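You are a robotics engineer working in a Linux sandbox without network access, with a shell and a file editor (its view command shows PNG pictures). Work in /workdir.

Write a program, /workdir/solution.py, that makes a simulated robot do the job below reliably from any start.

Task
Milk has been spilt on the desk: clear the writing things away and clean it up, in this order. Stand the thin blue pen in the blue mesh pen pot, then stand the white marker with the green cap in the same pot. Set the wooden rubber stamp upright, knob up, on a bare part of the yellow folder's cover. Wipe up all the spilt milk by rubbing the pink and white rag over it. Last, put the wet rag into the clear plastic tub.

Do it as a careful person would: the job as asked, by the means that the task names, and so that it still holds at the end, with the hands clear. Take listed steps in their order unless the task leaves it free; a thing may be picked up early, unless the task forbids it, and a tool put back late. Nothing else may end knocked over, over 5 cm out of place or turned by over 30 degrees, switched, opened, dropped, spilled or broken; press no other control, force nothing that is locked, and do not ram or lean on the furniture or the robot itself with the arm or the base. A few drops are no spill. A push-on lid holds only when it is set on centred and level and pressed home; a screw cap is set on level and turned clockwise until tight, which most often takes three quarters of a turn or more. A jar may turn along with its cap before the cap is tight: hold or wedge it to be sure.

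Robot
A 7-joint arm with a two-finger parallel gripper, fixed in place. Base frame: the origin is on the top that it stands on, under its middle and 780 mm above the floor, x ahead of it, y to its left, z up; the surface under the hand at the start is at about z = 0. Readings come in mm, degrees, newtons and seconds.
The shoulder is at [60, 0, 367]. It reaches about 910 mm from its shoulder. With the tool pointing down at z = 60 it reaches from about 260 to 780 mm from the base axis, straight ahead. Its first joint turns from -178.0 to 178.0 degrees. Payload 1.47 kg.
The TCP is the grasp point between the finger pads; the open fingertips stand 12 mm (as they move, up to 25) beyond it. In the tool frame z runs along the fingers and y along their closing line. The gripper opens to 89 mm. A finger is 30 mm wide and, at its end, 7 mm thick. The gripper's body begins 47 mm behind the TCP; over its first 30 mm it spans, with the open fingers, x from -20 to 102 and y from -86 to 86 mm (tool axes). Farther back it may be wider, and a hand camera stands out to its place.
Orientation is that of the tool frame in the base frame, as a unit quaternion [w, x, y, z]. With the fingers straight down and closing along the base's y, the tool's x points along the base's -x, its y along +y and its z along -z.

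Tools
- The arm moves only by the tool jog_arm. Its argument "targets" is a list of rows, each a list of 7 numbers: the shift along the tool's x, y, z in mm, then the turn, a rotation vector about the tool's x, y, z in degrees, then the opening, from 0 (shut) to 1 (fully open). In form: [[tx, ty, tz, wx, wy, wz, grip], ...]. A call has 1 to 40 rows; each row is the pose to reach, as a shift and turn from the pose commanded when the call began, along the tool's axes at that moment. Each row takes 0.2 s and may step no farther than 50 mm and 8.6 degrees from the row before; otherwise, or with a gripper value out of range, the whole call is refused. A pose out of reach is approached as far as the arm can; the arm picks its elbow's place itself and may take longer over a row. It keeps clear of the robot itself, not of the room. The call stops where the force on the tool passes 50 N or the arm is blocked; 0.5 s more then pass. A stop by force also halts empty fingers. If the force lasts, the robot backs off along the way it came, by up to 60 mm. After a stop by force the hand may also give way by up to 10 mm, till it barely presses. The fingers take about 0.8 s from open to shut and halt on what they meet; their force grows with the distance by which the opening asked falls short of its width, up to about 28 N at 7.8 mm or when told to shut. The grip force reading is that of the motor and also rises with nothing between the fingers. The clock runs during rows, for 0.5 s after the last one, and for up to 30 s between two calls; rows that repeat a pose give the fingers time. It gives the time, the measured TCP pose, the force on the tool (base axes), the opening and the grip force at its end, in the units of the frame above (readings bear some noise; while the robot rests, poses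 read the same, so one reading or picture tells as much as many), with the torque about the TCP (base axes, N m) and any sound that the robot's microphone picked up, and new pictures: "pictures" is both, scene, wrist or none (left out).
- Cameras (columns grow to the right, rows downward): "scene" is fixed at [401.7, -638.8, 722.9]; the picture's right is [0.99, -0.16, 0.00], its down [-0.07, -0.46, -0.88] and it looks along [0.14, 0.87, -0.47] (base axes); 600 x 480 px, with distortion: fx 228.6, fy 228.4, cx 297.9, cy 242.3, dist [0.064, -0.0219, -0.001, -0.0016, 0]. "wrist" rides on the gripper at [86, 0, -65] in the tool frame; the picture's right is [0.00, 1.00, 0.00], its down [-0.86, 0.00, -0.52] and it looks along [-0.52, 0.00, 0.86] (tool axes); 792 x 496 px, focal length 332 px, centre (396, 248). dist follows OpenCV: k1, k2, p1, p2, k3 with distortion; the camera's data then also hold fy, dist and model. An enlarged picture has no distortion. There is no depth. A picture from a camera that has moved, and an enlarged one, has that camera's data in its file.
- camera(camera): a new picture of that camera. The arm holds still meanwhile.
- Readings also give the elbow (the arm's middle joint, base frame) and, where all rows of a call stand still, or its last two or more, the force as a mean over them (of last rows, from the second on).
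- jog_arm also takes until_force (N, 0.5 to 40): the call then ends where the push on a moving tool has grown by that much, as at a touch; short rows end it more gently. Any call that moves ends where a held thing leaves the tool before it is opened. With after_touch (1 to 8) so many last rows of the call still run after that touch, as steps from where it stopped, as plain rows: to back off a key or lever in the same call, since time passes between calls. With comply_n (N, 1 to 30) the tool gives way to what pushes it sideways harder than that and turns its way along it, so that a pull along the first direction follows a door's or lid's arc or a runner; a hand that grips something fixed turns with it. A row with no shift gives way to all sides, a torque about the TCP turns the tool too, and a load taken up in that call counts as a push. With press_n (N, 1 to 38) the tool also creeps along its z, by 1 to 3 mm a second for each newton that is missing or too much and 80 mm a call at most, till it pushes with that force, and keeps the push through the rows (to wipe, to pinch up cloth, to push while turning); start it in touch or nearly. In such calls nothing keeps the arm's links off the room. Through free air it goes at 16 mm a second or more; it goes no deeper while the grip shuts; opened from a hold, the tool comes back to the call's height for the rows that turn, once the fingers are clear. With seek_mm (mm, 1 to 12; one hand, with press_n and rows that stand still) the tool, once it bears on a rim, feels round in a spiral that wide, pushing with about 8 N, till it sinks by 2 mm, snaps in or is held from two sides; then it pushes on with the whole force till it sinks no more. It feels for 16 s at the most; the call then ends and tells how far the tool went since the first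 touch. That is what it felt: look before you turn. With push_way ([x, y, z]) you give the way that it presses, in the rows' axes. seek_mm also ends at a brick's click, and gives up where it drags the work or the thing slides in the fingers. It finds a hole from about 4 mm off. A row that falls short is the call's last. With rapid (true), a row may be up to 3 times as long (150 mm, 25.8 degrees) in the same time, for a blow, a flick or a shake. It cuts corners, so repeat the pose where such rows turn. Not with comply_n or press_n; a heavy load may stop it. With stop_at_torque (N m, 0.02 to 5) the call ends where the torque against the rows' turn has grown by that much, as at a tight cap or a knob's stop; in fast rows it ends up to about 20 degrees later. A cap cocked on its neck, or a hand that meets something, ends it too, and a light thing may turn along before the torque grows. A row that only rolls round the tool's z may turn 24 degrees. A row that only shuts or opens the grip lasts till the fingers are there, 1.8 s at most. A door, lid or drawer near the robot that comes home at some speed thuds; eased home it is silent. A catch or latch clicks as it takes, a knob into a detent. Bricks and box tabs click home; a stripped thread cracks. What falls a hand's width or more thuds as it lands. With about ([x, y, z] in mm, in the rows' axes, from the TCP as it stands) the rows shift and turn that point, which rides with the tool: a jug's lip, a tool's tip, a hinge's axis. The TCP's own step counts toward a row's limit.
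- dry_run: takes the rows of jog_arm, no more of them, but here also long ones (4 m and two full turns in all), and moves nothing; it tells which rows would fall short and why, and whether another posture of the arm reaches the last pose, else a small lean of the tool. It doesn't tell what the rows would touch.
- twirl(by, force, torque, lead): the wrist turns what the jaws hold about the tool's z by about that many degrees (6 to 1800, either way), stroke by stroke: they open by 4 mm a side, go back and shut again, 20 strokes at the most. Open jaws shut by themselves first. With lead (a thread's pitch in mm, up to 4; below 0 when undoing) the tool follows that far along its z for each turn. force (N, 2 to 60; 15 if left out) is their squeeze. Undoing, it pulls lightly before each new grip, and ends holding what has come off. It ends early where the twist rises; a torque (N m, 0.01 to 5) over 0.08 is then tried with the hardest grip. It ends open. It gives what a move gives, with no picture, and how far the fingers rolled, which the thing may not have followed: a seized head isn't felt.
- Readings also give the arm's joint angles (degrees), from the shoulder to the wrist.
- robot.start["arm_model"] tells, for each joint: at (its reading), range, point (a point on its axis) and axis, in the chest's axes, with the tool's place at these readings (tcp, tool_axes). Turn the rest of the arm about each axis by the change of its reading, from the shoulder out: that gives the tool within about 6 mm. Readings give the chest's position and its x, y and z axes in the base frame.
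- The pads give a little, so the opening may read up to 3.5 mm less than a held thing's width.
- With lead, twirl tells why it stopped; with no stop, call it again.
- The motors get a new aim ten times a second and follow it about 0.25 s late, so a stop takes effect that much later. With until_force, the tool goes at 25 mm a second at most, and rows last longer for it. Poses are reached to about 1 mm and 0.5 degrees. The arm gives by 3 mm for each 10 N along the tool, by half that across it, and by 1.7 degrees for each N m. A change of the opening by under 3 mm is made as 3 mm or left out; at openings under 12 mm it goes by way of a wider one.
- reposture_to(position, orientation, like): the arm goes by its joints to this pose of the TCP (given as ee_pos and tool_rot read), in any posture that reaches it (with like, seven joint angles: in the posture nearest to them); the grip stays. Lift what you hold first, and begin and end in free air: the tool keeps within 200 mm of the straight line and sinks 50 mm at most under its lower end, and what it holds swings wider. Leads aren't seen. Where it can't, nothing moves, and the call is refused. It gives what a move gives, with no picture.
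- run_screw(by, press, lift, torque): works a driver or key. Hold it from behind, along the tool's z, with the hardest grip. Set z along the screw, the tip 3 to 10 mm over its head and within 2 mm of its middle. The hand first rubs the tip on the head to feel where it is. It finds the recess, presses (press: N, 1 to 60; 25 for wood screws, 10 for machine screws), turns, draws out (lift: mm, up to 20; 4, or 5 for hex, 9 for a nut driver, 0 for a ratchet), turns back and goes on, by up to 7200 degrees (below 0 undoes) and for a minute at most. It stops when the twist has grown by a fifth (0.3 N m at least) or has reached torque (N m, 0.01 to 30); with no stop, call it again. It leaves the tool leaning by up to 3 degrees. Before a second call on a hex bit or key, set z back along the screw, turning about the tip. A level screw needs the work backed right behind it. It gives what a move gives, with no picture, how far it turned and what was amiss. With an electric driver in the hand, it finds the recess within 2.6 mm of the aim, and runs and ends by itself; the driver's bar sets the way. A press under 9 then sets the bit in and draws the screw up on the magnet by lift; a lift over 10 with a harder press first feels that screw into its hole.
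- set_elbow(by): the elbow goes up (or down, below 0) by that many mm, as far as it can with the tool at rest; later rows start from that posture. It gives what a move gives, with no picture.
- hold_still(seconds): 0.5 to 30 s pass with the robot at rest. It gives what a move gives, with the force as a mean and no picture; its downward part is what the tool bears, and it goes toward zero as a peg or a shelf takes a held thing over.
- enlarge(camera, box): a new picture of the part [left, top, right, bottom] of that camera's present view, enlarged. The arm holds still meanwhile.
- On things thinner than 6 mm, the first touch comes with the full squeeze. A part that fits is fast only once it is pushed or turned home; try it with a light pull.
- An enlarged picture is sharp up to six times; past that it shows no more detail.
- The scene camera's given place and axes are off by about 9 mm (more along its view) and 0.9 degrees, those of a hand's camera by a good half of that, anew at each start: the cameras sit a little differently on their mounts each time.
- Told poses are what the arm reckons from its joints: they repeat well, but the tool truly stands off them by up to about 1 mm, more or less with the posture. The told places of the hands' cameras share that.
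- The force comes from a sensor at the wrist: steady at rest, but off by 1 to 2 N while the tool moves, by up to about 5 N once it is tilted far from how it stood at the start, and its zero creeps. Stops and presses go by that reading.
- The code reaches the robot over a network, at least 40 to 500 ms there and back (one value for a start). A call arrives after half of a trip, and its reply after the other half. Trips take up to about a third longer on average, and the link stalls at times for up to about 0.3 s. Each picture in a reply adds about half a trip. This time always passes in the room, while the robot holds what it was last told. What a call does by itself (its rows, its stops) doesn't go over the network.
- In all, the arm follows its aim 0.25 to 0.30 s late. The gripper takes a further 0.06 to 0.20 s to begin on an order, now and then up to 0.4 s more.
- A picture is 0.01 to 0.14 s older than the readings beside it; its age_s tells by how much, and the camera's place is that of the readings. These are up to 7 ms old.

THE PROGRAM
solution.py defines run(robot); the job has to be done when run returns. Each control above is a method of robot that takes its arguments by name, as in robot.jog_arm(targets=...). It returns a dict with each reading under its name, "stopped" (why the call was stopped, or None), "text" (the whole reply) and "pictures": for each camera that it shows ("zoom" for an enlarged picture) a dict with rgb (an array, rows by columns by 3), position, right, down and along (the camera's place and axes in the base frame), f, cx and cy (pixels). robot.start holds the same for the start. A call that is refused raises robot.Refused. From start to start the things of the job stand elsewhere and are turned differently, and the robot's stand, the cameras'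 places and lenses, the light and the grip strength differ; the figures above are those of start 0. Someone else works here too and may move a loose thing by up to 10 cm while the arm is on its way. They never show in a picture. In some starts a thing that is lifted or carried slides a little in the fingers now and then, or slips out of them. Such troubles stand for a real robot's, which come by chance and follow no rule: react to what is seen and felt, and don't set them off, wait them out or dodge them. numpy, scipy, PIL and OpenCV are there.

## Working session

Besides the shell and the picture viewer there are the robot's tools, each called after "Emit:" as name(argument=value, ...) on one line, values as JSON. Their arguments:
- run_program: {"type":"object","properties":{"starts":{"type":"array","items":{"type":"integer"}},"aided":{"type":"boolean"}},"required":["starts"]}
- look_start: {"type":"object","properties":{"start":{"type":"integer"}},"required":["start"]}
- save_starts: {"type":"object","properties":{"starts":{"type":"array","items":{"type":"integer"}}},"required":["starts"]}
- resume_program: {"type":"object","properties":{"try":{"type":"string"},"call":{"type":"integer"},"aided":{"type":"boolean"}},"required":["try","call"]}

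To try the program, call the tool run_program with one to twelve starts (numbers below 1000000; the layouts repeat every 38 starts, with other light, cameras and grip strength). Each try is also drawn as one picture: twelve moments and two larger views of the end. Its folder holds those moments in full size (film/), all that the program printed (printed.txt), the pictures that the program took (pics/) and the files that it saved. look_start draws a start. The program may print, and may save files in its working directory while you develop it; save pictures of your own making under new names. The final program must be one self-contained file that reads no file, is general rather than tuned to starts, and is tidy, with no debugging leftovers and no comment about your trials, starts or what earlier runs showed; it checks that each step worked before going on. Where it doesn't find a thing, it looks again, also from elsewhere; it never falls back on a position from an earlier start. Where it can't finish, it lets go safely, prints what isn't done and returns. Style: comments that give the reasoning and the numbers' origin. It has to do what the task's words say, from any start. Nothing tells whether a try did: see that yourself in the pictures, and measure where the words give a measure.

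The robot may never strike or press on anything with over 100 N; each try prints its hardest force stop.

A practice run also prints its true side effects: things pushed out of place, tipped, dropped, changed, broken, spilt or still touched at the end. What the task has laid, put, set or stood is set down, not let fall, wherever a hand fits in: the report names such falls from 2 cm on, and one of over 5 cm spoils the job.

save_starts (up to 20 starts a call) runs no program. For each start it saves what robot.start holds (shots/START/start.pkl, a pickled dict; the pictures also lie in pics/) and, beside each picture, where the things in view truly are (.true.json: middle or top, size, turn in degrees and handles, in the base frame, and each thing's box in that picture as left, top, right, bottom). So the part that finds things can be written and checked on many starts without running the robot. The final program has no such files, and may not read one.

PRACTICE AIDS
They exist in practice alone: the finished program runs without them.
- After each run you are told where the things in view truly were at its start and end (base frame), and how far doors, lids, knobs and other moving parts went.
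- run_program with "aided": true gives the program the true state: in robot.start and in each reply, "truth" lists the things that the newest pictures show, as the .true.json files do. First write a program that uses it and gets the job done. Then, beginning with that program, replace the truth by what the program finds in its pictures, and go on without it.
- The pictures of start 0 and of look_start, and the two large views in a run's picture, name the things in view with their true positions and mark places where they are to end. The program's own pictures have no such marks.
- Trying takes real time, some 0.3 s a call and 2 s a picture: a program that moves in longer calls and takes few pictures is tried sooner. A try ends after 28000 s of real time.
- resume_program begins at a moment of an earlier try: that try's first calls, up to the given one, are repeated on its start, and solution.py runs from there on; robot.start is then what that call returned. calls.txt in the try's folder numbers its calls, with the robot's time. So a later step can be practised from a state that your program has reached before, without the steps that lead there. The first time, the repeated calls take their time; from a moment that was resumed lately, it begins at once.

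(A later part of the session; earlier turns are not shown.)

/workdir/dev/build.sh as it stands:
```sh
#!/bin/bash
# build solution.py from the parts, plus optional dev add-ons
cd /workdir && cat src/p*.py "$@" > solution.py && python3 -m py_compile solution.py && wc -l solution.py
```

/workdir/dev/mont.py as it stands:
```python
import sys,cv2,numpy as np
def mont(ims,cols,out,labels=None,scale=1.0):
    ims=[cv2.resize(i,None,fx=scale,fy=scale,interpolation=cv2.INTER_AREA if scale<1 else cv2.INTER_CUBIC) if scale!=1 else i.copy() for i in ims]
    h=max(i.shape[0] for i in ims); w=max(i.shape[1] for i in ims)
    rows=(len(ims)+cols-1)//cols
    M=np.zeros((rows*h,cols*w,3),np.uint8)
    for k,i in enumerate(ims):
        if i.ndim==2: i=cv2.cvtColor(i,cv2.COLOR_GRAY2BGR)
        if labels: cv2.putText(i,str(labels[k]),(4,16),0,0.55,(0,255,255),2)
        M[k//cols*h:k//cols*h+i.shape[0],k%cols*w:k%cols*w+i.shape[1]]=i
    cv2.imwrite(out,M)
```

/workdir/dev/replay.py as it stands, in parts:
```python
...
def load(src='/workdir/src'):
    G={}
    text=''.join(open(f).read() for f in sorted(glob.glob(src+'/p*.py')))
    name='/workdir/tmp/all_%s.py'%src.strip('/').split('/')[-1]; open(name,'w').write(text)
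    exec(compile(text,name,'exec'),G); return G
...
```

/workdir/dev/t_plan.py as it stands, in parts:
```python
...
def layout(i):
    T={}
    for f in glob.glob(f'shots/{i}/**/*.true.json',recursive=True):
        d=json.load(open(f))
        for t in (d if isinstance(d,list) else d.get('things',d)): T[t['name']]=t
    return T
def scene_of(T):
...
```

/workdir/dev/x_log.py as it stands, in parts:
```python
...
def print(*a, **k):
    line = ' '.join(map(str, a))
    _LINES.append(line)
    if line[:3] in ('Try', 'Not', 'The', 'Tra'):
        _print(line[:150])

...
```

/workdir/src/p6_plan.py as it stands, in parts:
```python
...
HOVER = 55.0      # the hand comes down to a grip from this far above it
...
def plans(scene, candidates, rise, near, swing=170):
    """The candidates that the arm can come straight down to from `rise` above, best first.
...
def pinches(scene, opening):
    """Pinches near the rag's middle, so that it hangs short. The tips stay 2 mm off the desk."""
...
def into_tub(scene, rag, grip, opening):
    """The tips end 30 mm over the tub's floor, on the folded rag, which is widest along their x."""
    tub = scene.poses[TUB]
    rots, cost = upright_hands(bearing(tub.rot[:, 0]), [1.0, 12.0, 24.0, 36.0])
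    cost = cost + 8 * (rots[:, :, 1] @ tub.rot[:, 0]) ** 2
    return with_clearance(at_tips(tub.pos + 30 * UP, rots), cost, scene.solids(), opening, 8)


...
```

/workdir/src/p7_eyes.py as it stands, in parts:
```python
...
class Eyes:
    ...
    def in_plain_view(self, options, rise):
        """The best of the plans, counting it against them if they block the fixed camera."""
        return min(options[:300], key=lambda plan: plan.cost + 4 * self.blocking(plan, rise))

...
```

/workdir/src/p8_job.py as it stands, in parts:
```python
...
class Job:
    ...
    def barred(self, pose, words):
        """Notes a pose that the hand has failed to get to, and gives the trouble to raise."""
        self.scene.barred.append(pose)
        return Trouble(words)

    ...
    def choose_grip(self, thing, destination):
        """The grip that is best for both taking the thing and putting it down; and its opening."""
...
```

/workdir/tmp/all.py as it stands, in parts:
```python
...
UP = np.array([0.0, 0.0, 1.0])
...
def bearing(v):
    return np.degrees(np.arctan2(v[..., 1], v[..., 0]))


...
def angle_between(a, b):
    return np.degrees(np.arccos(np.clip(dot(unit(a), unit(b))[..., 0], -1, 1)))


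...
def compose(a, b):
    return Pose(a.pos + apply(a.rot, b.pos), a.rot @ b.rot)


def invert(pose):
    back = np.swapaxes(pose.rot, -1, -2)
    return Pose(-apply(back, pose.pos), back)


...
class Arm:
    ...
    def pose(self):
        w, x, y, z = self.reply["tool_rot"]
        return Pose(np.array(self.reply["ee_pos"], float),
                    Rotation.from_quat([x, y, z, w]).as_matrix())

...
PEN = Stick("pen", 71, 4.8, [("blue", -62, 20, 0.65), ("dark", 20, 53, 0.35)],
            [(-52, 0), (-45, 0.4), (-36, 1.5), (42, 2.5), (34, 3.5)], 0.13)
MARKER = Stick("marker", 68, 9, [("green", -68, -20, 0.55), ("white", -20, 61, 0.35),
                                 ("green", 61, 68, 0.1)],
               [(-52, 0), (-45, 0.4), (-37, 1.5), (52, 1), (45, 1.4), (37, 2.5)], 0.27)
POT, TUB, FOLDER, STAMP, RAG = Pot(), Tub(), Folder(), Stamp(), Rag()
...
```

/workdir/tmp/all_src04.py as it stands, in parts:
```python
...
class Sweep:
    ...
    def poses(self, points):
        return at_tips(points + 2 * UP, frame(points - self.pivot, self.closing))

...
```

Emit:
run_program(starts=[1012,228,241,253,250], aided=true)

```text
start 1012: the program ran to its end; ended at 245 s after 147 calls; force stops 0; side effects: none; picture: runs/027_start1012/film.png
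truly, at the start (base frame, mm): pen middle [827.0, -62.0, 5.0], turned -30.0 degrees; pen pot middle [526.0, -84.0, 49.0], turned 28.0 degrees; marker pen middle [698.0, 37.0, 9.0], turned 62.0 degrees; rubber stamp middle [340.0, -50.0, 39.0], turned 23.0 degrees; yellow folder middle [603.0, 370.0, 25.0], turned 6.0 degrees; pink rag middle [867.0, 219.0, 8.0], its own corners [[801.0, 137.0, 1.0], [923.0, 185.0, 1.0], [942.0, 296.0, 5.0], [790.0, 297.0, 1.0]], 46% lying open; clear tub middle [302.0, 61.0, 30.0], turned -87.0 degrees; computer case middle [325.0, 544.0, 145.0], turned -5.0 degrees; document wallet middle [300.0, 750.0, 474.0], turned -3.0 degrees; document wallet middle [304.0, 750.0, 482.0], turned 0.0 degrees; document wallet middle [308.0, 750.0, 490.0], turned 3.0 degrees; small bubble wrap scrap middle [255.0, 315.0, 18.0], its own corners [[240.0, 261.0, 10.0], [308.0, 296.0, 29.0], [269.0, 368.0, 7.0], [202.0, 331.0, 3.0]], 95% lying open; far lead plug middle [375.0, 429.0, 20.0], turned 150.0 degrees; far power lead middle [354.0, 420.0, 6.0]; computer video plug middle [163.0, 580.0, 75.0], turned -95.0 degrees; near video lead plug middle [369.0, 337.0, 8.0], turned -98.0 degrees
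truly, at the end (base frame, mm): pen middle [523.0, -86.0, 63.0], turned 29.0 degrees; pen pot middle [526.0, -84.0, 49.0], turned 29.0 degrees; marker pen middle [530.0, -98.0, 72.0], turned -74.0 degrees; rubber stamp middle [340.0, -50.0, 39.0], turned 23.0 degrees; yellow folder middle [603.0, 370.0, 25.0], turned 6.0 degrees; pink rag middle [867.0, 219.0, 8.0], its own corners [[801.0, 137.0, 1.0], [923.0, 185.0, 1.0], [942.0, 296.0, 5.0], [790.0, 297.0, 1.0]], 46% lying open; clear tub middle [302.0, 61.0, 30.0], turned -87.0 degrees
truly, parts that move: computer power button slides from 0 (shut) to 2 (open) mm: -0 at the start, -0 to -0 on the way, -0 at the end; lower blue folder cover turns from 0 (shut) to 178 (open) degrees: -0 at the start, -0 to -0 on the way, -0 at the end; upper blue folder cover turns from 0 (shut) to 178 (open) degrees: -0 at the start, -0 to -0 on the way, -0 at the end; yellow folder cover turns from 0 (shut) to 178 (open) degrees: -0 at the start, -0 to -0 on the way, -0 at the end; right ctrl key slides from 0 (shut) to 3 (open) mm: -0 at the start, -0 to -0 on the way, -0 at the end; number pad zero key slides from 0 (shut) to 3 (open) mm: -0 at the start, -0 to -0 on the way, -0 at the end; left key slides from 0 (shut) to 3 (open) mm: -0 at the start, -0 to -0 on the way, -0 at the end; down key slides from 0 (shut) to 3 (open) mm: -0 at the start, -0 to -0 on the way, -0 at the end
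Trying again: the pen isn't seen where it belongs
The sticks: True True

start 228: the program ran to its end; ended at 242 s after 160 calls; force stops 0; side effects: none; picture: runs/027_start228/film.png
truly, at the start (base frame, mm): pen middle [765.0, -99.0, 5.0], turned -153.0 degrees; pen pot middle [550.0, -91.0, 49.0], turned -139.0 degrees; marker pen middle [677.0, 70.0, 9.0], turned 126.0 degrees; rubber stamp middle [406.0, -73.0, 39.0], turned -75.0 degrees; yellow folder middle [603.0, 370.0, 25.0], turned 6.0 degrees; pink rag middle [867.0, 219.0, 8.0], its own corners [[801.0, 137.0, 1.0], [923.0, 185.0, 1.0], [942.0, 296.0, 5.0], [790.0, 297.0, 1.0]], 46% lying open; clear tub middle [505.0, 77.0, 30.0], turned -17.0 degrees
truly, at the end (base frame, mm): pen middle [530.0, -111.0, 74.0], turned 32.0 degrees; pen pot middle [550.0, -91.0, 49.0], turned -139.0 degrees; marker pen middle [538.0, -89.0, 72.0], turned -152.0 degrees; rubber stamp middle [406.0, -73.0, 39.0], turned -75.0 degrees; yellow folder middle [603.0, 370.0, 25.0], turned 6.0 degrees; pink rag middle [867.0, 219.0, 8.0], its own corners [[801.0, 137.0, 1.0], [923.0, 185.0, 1.0], [942.0, 296.0, 5.0], [790.0, 297.0, 1.0]], 46% lying open; clear tub middle [505.0, 77.0, 30.0], turned -17.0 degrees
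truly, parts that move: computer power button slides from 0 (shut) to 2 (open) mm: -0 at the start, -0 to -0 on the way, -0 at the end; lower blue folder cover turns from 0 (shut) to 178 (open) degrees: -0 at the start, -0 to -0 on the way, -0 at the end; upper blue folder cover turns from 0 (shut) to 178 (open) degrees: -0 at the start, -0 to -0 on the way, -0 at the end; yellow folder cover turns from 0 (shut) to 178 (open) degrees: -0 at the start, -0 to -0 on the way, -0 at the end; left key slides from 0 (shut) to 3 (open) mm: -0 at the start, -0 to -0 on the way, -0 at the end
Trying again: the pen isn't in the fingers
The sticks: True True

start 241: the program ran to its end; ended at 232 s after 129 calls; force stops 0; side effects: none; picture: runs/027_start241/film.png
truly, at the start (base frame, mm): pen middle [759.0, -83.0, 5.0], turned 62.0 degrees; pen pot middle [605.0, 15.0, 49.0], turned 17.0 degrees; marker pen middle [591.0, 130.0, 9.0], turned 27.0 degrees; rubber stamp middle [240.0, -99.0, 39.0], turned 160.0 degrees; yellow folder middle [603.0, 370.0, 25.0], turned 6.0 degrees; pink rag middle [867.0, 219.0, 8.0], its own corners [[801.0, 137.0, 1.0], [923.0, 185.0, 1.0], [942.0, 296.0, 5.0], [790.0, 297.0, 1.0]], 46% lying open; clear tub middle [398.0, 71.0, 30.0], turned 103.0 degrees; near power lead middle [296.0, 236.0, 6.0]; near lead plug middle [317.0, 259.0, 20.0], turned 125.0 degrees; crumpled plastic bag middle [312.0, 246.0, 4.0], its own corners [[209.0, 159.0, 7.0], [398.0, 169.0, 0.0], [416.0, 330.0, 1.0], [216.0, 328.0, 0.0]], 80% lying open; near lead connector middle [282.0, 304.0, 9.0], turned -84.0 degrees; small bubble wrap scrap middle [255.0, 315.0, 18.0], its own corners [[240.0, 261.0, 10.0], [308.0, 296.0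, 29.0], [269.0, 368.0, 7.0], [202.0, 331.0, 3.0]], 95% lying open; near video lead plug middle [369.0, 337.0, 8.0], turned -98.0 degrees; far lead connector middle [401.0, 349.0, 9.0], turned -92.0 degrees
truly, at the end (base frame, mm): pen middle [611.0, 14.0, 62.0], turned 173.0 degrees; pen pot middle [605.0, 15.0, 49.0], turned 17.0 degrees; marker pen middle [607.0, 35.0, 72.0], turned 112.0 degrees; rubber stamp middle [240.0, -99.0, 39.0], turned 160.0 degrees; yellow folder middle [603.0, 370.0, 25.0], turned 6.0 degrees; pink rag middle [867.0, 219.0, 8.0], its own corners [[801.0, 137.0, 1.0], [923.0, 185.0, 1.0], [942.0, 296.0, 5.0], [790.0, 297.0, 1.0]], 46% lying open; clear tub middle [398.0, 71.0, 30.0], turned 103.0 degrees; lower blue folder cover middle [612.0, 324.0, 16.0], turned to -0.0 degrees (shut 0.0, open 178.0); lower blue folder middle [613.0, 323.0, 14.0], turned 4.0 degrees; video lead middle [496.0, 307.0, 4.0]; bottom paper sheet middle [537.0, 338.0, 25.0], its own corners [[446.0, 226.0, 14.0], [642.0, 239.0, 15.0], [628.0, 450.0, 36.0], [432.0, 436.0, 35.0]], 100% lying open; top paper sheet middle [535.0, 339.0, 26.0], its own corners [[449.0, 224.0, 14.0], [644.0, 244.0, 16.0], [622.0, 454.0, 37.0], [427.0, 433.0, 35.0]], 100% lying open; upper blue folder cover middle [605.0, 339.0, 21.0], turned to -0.0 degrees (shut 0.0, open 178.0); upper blue folder middle [606.0, 338.0, 19.0], turned 4.0 degrees; middle paper sheet middle [535.0, 340.0, 26.0], its own corners [[452.0, 222.0, 14.0], [646.0, 248.0, 17.0], [617.0, 458.0, 37.0], [423.0, 431.0, 35.0]], 100% lying open; yellow folder cover middle [603.0, 371.0, 27.0], turned to -0.0 degrees (shut 0.0, open 178.0)
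truly, parts that move: computer power button slides from 0 (shut) to 2 (open) mm: -0 at the start, -0 to -0 on the way, -0 at the end; lower blue folder cover turns from 0 (shut) to 178 (open) degrees: -0 at the start, -0 to -0 on the way, -0 at the end; upper blue folder cover turns from 0 (shut) to 178 (open) degrees: -0 at the start, -0 to -0 on the way, -0 at the end; yellow folder cover turns from 0 (shut) to 178 (open) degrees: -0 at the start, -0 to -0 on the way, -0 at the end
The sticks: True True

start 253: the program ran to its end; ended at 239 s after 139 calls; force stops 0; side effects: none; picture: runs/027_start253/film.png
truly, at the start (base frame, mm): pen middle [668.0, -74.0, 5.0], turned 111.0 degrees; pen pot middle [530.0, -74.0, 49.0], turned -21.0 degrees; marker pen middle [644.0, 113.0, 9.0], turned -57.0 degrees; rubber stamp middle [429.0, -83.0, 39.0], turned 70.0 degrees; yellow folder middle [553.0, 370.0, 25.0], turned 6.0 degrees; pink rag middle [817.0, 219.0, 8.0], its own corners [[751.0, 137.0, 1.0], [873.0, 185.0, 1.0], [892.0, 296.0, 5.0], [740.0, 297.0, 1.0]], 46% lying open; clear tub middle [276.0, 68.0, 30.0], turned 101.0 degrees; computer case middle [275.0, 544.0, 145.0], turned -5.0 degrees; far lead connector middle [351.0, 349.0, 9.0], turned -92.0 degrees; near video lead plug middle [319.0, 337.0, 8.0], turned -98.0 degrees; far lead plug middle [325.0, 429.0, 20.0], turned 150.0 degrees; far power lead middle [304.0, 420.0, 6.0]; small bubble wrap scrap middle [205.0, 315.0, 18.0], its own corners [[190.0, 261.0, 10.0], [258.0, 296.0, 29.0], [219.0, 368.0, 7.0], [152.0, 331.0, 3.0]], 95% lying open; near lead connector middle [232.0, 304.0, 9.0], turned -84.0 degrees; near lead plug middle [267.0, 259.0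, 20.0], turned 125.0 degrees; middle paper sheet middle [485.0, 340.0, 26.0], its own corners [[402.0, 222.0, 14.0], [596.0, 248.0, 17.0], [567.0, 458.0, 37.0], [373.0, 431.0, 35.0]], 100% lying open
truly, at the end (base frame, mm): pen middle [538.0, -73.0, 62.0], turned 145.0 degrees; pen pot middle [530.0, -74.0, 49.0], turned -21.0 degrees; marker pen middle [521.0, -81.0, 72.0], turned -146.0 degrees; rubber stamp middle [429.0, -83.0, 39.0], turned 70.0 degrees; yellow folder middle [553.0, 370.0, 25.0], turned 6.0 degrees; pink rag middle [817.0, 219.0, 8.0], its own corners [[751.0, 137.0, 1.0], [873.0, 185.0, 1.0], [892.0, 296.0, 5.0], [740.0, 297.0, 1.0]], 46% lying open; clear tub middle [276.0, 68.0, 30.0], turned 101.0 degrees
truly, parts that move: computer power button slides from 0 (shut) to 2 (open) mm: -0 at the start, -0 to -0 on the way, -0 at the end; lower blue folder cover turns from 0 (shut) to 178 (open) degrees: -0 at the start, -0 to -0 on the way, -0 at the end; upper blue folder cover turns from 0 (shut) to 178 (open) degrees: -0 at the start, -0 to -0 on the way, -0 at the end; yellow folder cover turns from 0 (shut) to 178 (open) degrees: -0 at the start, -0 to -0 on the way, -0 at the end; left key slides from 0 (shut) to 3 (open) mm: -0 at the start, -0 to -0 on the way, -0 at the end
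Trying again: the tub is no longer where it was
The sticks: True True

start 250: the program ran to its end; ended at 197 s after 131 calls; force stops 0; side effects: none; picture: runs/027_start250/film.png
truly, at the start (base frame, mm): pen middle [735.0, -91.0, 5.0], turned 162.0 degrees; pen pot middle [474.0, -77.0, 49.0], turned -7.0 degrees; marker pen middle [629.0, 85.0, 9.0], turned -47.0 degrees; rubber stamp middle [364.0, -41.0, 39.0], turned 101.0 degrees; yellow folder middle [553.0, 370.0, 25.0], turned 6.0 degrees; pink rag middle [817.0, 219.0, 8.0], its own corners [[751.0, 137.0, 1.0], [873.0, 185.0, 1.0], [892.0, 296.0, 5.0], [740.0, 297.0, 1.0]], 46% lying open; clear tub middle [470.0, 87.0, 30.0], turned -74.0 degrees
truly, at the end (base frame, mm): pen middle [467.0, -112.0, 75.0], turned -77.0 degrees; pen pot middle [476.0, -83.0, 49.0], turned -14.0 degrees; marker pen middle [474.0, -95.0, 72.0], turned -108.0 degrees; rubber stamp middle [364.0, -41.0, 39.0], turned 101.0 degrees; yellow folder middle [553.0, 370.0, 25.0], turned 6.0 degrees; pink rag middle [817.0, 219.0, 8.0], its own corners [[751.0, 137.0, 1.0], [873.0, 185.0, 1.0], [892.0, 296.0, 5.0], [740.0, 297.0, 1.0]], 46% lying open; clear tub middle [470.0, 87.0, 30.0], turned -74.0 degrees
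truly, parts that move: computer power button slides from 0 (shut) to 2 (open) mm: -0 at the start, -0 to -0 on the way, -0 at the end; lower blue folder cover turns from 0 (shut) to 178 (open) degrees: -0 at the start, -0 to -0 on the way, -0 at the end; upper blue folder cover turns from 0 (shut) to 178 (open) degrees: -0 at the start, -0 to -0 on the way, -0 at the end; yellow folder cover turns from 0 (shut) to 178 (open) degrees: -0 at the start, -0 to -0 on the way, -0 at the end
The sticks: True True
```

```bash
cd /workdir && dev/build.sh >/dev/null && cat dev/t_plan.py
```

```text
# plan grips and put-downs on all 38 layouts from the truth
import sys; sys.path.insert(0,'dev')
from lib import *
import json
def layout(i):
    T={}
    for f in glob.glob(f'shots/{i}/**/*.true.json',recursive=True):
        d=json.load(open(f))
        for t in (d if isinstance(d,list) else d.get('things',d)): T[t['name']]=t
    return T
def scene_of(T):
    f=T['yellow folder']; F=Pose(np.array(f['centre'])+[1,3,2.],turn(UP,f['yaw'])@turn([1,0,0],6.)); S=Scene(F)
    lie=lambda t,o:Pose(np.array(t['centre'],float),turn(UP,t['yaw']+o)@turn([0,1,0],90.))
    up=lambda t,o:Pose(level(t['centre']),turn(UP,t['yaw']+o))
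    S.poses.update({PEN:lie(T['pen'],0),MARKER:lie(T['marker pen'],180),POT:up(T['pen pot'],0),TUB:up(T['clear tub'],90),STAMP:up(T['rubber stamp'],0)})
    loc=(S.chart.points-S.room.pos)@S.room.rot
    S.bare=S.chart.depth((np.abs(loc[...,:2]-[103,0])<[72,122]).all(-1)).astype(np.float32)
    D=turn(UP,f['yaw']-6); S.milk=length(S.chart.points-level(f['centre'])-D@[217,-325,0])<62
    S.rag=(np.abs((S.chart.points-level(f['centre'])-D@[264,-151,0])@D)[...,:2]<72).all(-1)
    S.top=S.in_range&(((S.chart.points-level(f['centre']))@D)[...,1]>-483)&(((S.chart.points-level(f['centre']))@D)[...,0]<345)
    return S
class FakeRobot:
    camera=lambda camera:{'pictures':{'scene':None}}
    start={'joint angles':[0,-10,0,90,0,60,0],'gripper_width':88.8}
if __name__=='__main__':
  for i in map(int,sys.argv[1:]) if len(sys.argv)>1 else range(38):
    T=layout(i)
    try: S=scene_of(T)
    except KeyError as e: print(i,'missing',e); continue
    J=Job(FakeRobot); J.eyes.scene=S; J.eyes.fixed=pickle.load(open(f'shots/{i}/start.pkl','rb'))['pictures']['scene']; line=f'{i:2d} '; t0=time.time()
    for th,dest in ((PEN,into_pot),(MARKER,into_pot),(STAMP,onto_cover)):
        try: p,o=J.choose_grip(th,dest)
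        except Trouble as e: line+=f'{th.name} FAIL | '; continue
        grip=compose(invert(p.pose),S.poses.pop(th)); O=plans(S,dest(S,th,grip,2*th.radius+20),th.rise,p.joints,90); e=J.eyes.in_plain_view(O,th.rise); blk=f'b{J.eyes.blocking(O[0],th.rise):.1f}>{J.eyes.blocking(e,th.rise):.1f}'
        S.poses[th]=compose(e.pose,grip); R=p.pose.rot
        line+=f"{th.name[:3]} c{p.cost:.1f}+{e.cost:.1f}{'U' if R[2,0]>0 else 'D'} dq{np.abs(e.joints-p.joints).max():.0f} {blk}| "
    if os.environ.get('SHORT'): print(line,flush=True); pickle.dump({t.name:p for t,p in S.poses.items()},open(f'tmp/poses{i}.pkl','wb')); continue
    r=plans(S,pinches(S,70),HOVER,J.arm.joints); t=plans(S,into_tub(S,RAG,None,40),190,J.arm.joints)
    line+=f"rag c{r[0].cost:.1f} t{angle_between(r[0].pose.rot[:,2],-UP):.0f} " if r else 'rag FAIL '
    line+=f"tub c{t[0].cost:.1f} " if t else 'tub FAIL '
    print(line,f'{time.time()-t0:.0f}s',flush=True)
```

```bash
cd /workdir && cat > dev/t_barred.py <<'EOF'
# after each "barred" pose, the next plan should come from another side or go to another spot
import sys; sys.path.insert(0,'dev')
from t_plan import *
for i in map(int,sys.argv[1:]):
    S=scene_of(layout(i)); J=Job(FakeRobot); J.eyes.scene=S; J.eyes.fixed=pickle.load(open(f'shots/{i}/start.pkl','rb'))['pictures']['scene']
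    show=lambda p:f"{p.pose.pos.round().astype(int).tolist()} az{bearing(p.pose.rot[:,2]):.0f} t{angle_between(p.pose.rot[:,2],-UP):.0f} c{p.cost:.1f}"
    for th,dest in ((PEN,into_pot),(MARKER,into_pot),(STAMP,onto_cover)):
        S.barred=[]; out=[]
        for k in range(3):
            q,o=J.choose_grip(th,dest); out.append(show(q)); e=J.barred(q.pose,'x'); assert isinstance(e,Trouble)
            if k==0: p=q
        print(i,th.name,'grip',' | '.join(out))
        S.barred=[]; out=[]; grip=compose(invert(p.pose),S.poses.pop(th))
        for k in range(3):
            e=J.eyes.in_plain_view(plans(S,dest(S,th,grip,2*th.radius+20),th.rise,p.joints,90),th.rise); out.append(show(e)); J.barred(e.pose,'x')
        S.poses[th]=compose(e.pose,grip); print(i,th.name,'put ',' | '.join(out),flush=True)
    S.barred=[]; out=[]
    for k in range(3):
        r=plans(S,pinches(S,70),HOVER,J.arm.joints)[0]; out.append(show(r)); J.barred(r.pose,'x')
    print(i,'rag',' | '.join(out)); S.barred=[]; out=[]
    for k in range(3):
        r=plans(S,into_tub(S,RAG,None,40),190,J.arm.joints)[0]; out.append(show(r)); J.barred(r.pose,'x')
    print(i,'tub',' | '.join(out))
EOF
cat dev/lib.py; timeout 550 python dev/t_barred.py 24 35 12
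```

```text
import glob,pickle,time,os,sys
sys.path.insert(0,'/workdir/dev')
from mont import mont
_src=''.join(open(f).read() for f in sorted(glob.glob('/workdir/src/p*.py')))
open('/workdir/tmp/all.py','w').write(_src)
exec(compile(_src,'/workdir/tmp/all.py','exec'))
np.set_printoptions(precision=2,suppress=True,linewidth=170)
SURV=[73,41,40,46,50,56,58,66,45,61,72,59]
CAST={73:(0,-.06),41:(0,-.08),40:(.04,0),46:(.03,-.07),50:(.04,-.06),56:(-.07,-.13),58:(.02,-.04),66:(.02,-.11),45:(.08,.02),61:(.05,-.04),72:(0,-.03),59:(.04,-.04)}
def survey(n,cal=True):
    T,P=pickle.load(open(f'/workdir/runs/009_start{n}/survey.pkl','rb'))
    V=[]
    for p in P:
        if V and length(V[-1].told_place-p['position'])<3: continue
        R=np.stack([p[k] for k in ('right','down','along')],-1)@frame([-0.517,0.0,0.856],np.array([-0.856,0.0,-0.517])).T; V.append(View(p,finger_outlines(Pose(p['position']-R@CAMERA_PLACE,R),88.8)))
    if cal:
        f=f'/workdir/tmp/cal{n}.npy'
        if not os.path.exists(f): np.save(f,calibrate(V,heading(T['yellow folder']['yaw']-6.)*550)[0])
        cast=np.array(CAST[n])
        for v in V: v.correct(np.load(f),cast)
    return T,V
def runlog(prefix):
    run=sorted(glob.glob(f'/workdir/runs/{prefix}'))[-1]
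    return [e for e in pickle.load(open(run+'/log.pkl','rb')) if not isinstance(e[2],str)]
def pic(L,n,cam=None):
    P=L[n][2]['pictures']; p=P[cam] if cam else next(iter(P.values()))
    return dict(p,rgb=cv2.imdecode(p['rgb'],1))
def state(L,n):
    while 'ee_pos' not in L[n][2]: n-=1
    return L[n][2]
def pose_at(L,n):
    r=state(L,n); w,x,y,z=r['tool_rot']; return Pose(np.array(r['ee_pos'],float),Rotation.from_quat([x,y,z,w]).as_matrix())
def truth_at(L,n):
    T={}
    for e in L[:n+1]:
        for t in e[2].get('truth') or []: T[t['name']]=t
    return T
class _Arm(Arm):
    def __init__(s,r): s.reply=r
def rawview(L,n):
    a=_Arm(state(L,n)); hid=finger_outlines(a.pose,a.width)
    return View(pic(L,n),hid+(arm_outlines(a.pose,a.joints) if L[n][1]['camera']=='scene' else []))
def logcal(L,prefix):
    import re
    txt=open(sorted(glob.glob(f'/workdir/runs/{prefix}'))[-1]+'/log.txt').read(); E={}
    for cam,m,c in re.findall(r'calibration (\w+) (\[.*?\]) (\[.*?\])',txt): E[cam]=np.array(eval(m)),np.array(eval(c))
    def view(n):
        v=rawview(L,n); v.correct(*E[L[n][1]['camera']]); return v
    return view
24 pen grip [784, -37, 29] az-30 t20 c0.4 | [784, -37, 29] az-30 t20 c6.4 | [776, -33, 28] az-30 t50 c11.3
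24 pen put  [527, -80, 124] az-109 t65 c1.1 | [527, -88, 124] az109 t65 c1.2 | [521, -81, 124] az9 t66 c3.6
24 marker grip [719, 85, 32] az-92 t22 c0.4 | [675, -11, 31] az71 t30 c1.2 | [719, 85, 32] az-92 t22 c6.4
24 marker put  [529, -84, 123] az-140 t65 c8.0 | [530, -117, 123] az100 t65 c9.8 | [504, -76, 123] az-21 t65 c10.1
24 stamp grip [346, -53, 73] az150 t30 c0.1 | [335, -42, 70] az-60 t50 c2.5 | [337, -59, 70] az75 t50 c4.3
24 stamp put  [699, 304, 92] az93 t36 c1.4 | [699, 392, 101] az93 t36 c4.1 | [707, 315, 93] az-40 t25 c4.7
24 rag [840, 216, 31] az14 t30 c1.9 | [840, 216, 31] az14 t30 c7.9 | [854, 181, 30] az34 t40 c13.0
24 tub [307, 61, 57] az-177 t12 c0.4 | [307, 61, 57] az-177 t12 c6.4 | [307, 61, 57] az-177 t12 c12.4
35 pen grip [730, -117, 27] az130 t10 c1.7 | [670, -46, 29] az-50 t30 c2.8 | [730, -117, 27] az130 t10 c7.7
35 pen put  [416, -80, 125] az-110 t75 c2.2 | [417, -86, 125] az150 t76 c4.1 | [415, -87, 125] az29 t68 c5.1
35 marker grip [611, 56, 31] az127 t30 c0.1 | [546, 130, 32] az-100 t18 c3.0 | [611, 56, 31] az127 t30 c6.1
35 marker put  [415, -85, 123] az-151 t54 c6.9 | [380, -74, 124] az33 t57 c11.1 | [388, -58, 124] az-83 t57 c12.7
35 stamp grip [167, -10, 70] az180 t50 c3.0 | [167, -10, 70] az180 t50 c9.0 | [167, -10, 70] az180 t50 c15.0
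35 stamp put  [664, 326, 91] az-11 t48 c1.9 | [651, 302, 89] az103 t56 c2.2 | [639, 385, 98] az9 t50 c6.3
35 rag [809, 217, 30] az15 t20 c0.6 | [809, 217, 30] az15 t20 c6.6 | [791, 180, 29] az75 t50 c10.7
35 tub [450, 75, 57] az-90 t12 c0.3 | [450, 56, 59] az90 t36 c5.4 | [450, 84, 59] az-90 t36 c8.1
12 pen grip [795, -91, 29] az14 t20 c0.4 | [795, -91, 29] az14 t20 c6.4 | [786, -93, 28] az14 t50 c11.2
12 pen put  [679, 17, 124] az-90 t65 c1.1 | [679, 13, 124] az90 t65 c1.5 | [675, 23, 124] az-49 t66 c6.9
12 marker grip [609, 110, 28] az-60 t10 c1.7 | [701, 159, 27] az-150 t10 c2.0 | [611, 99, 34] az47 t42 c6.2
12 marker put  [651, 25, 122] az-60 t89 c5.6 | [683, 48, 123] az-80 t86 c10.9 | [643, 13, 123] az40 t87 c9.1
12 stamp grip [382, 14, 73] az-170 t30 c0.1 | [370, 6, 70] az50 t50 c2.6 | [375, 23, 70] az-85 t50 c3.9
12 stamp put  [712, 304, 92] az97 t36 c1.5 | [693, 376, 100] az-13 t28 c3.8 | [719, 315, 93] az-35 t26 c6.1
12 rag [840, 216, 31] az14 t30 c1.9 | [840, 216, 31] az14 t30 c7.9 | [851, 179, 29] az34 t50 c13.6
12 tub [500, 75, 57] az-90 t12 c0.3 | [500, 56, 59] az90 t36 c4.8 | [500, 84, 59] az-90 t36 c8.1
```

```bash
cd /workdir && dev/build.sh && cp solution.py bak/solution_v2.py && md5sum solution.py && awk 'length>100' solution.py | wc -l && grep -n -i -E "truth|open\(|pickle|start [0-9]|debug|trial" solution.py
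```

```text
2345 solution.py
253de94bfbaac2dbc033d4cdc6609833  solution.py
0
```

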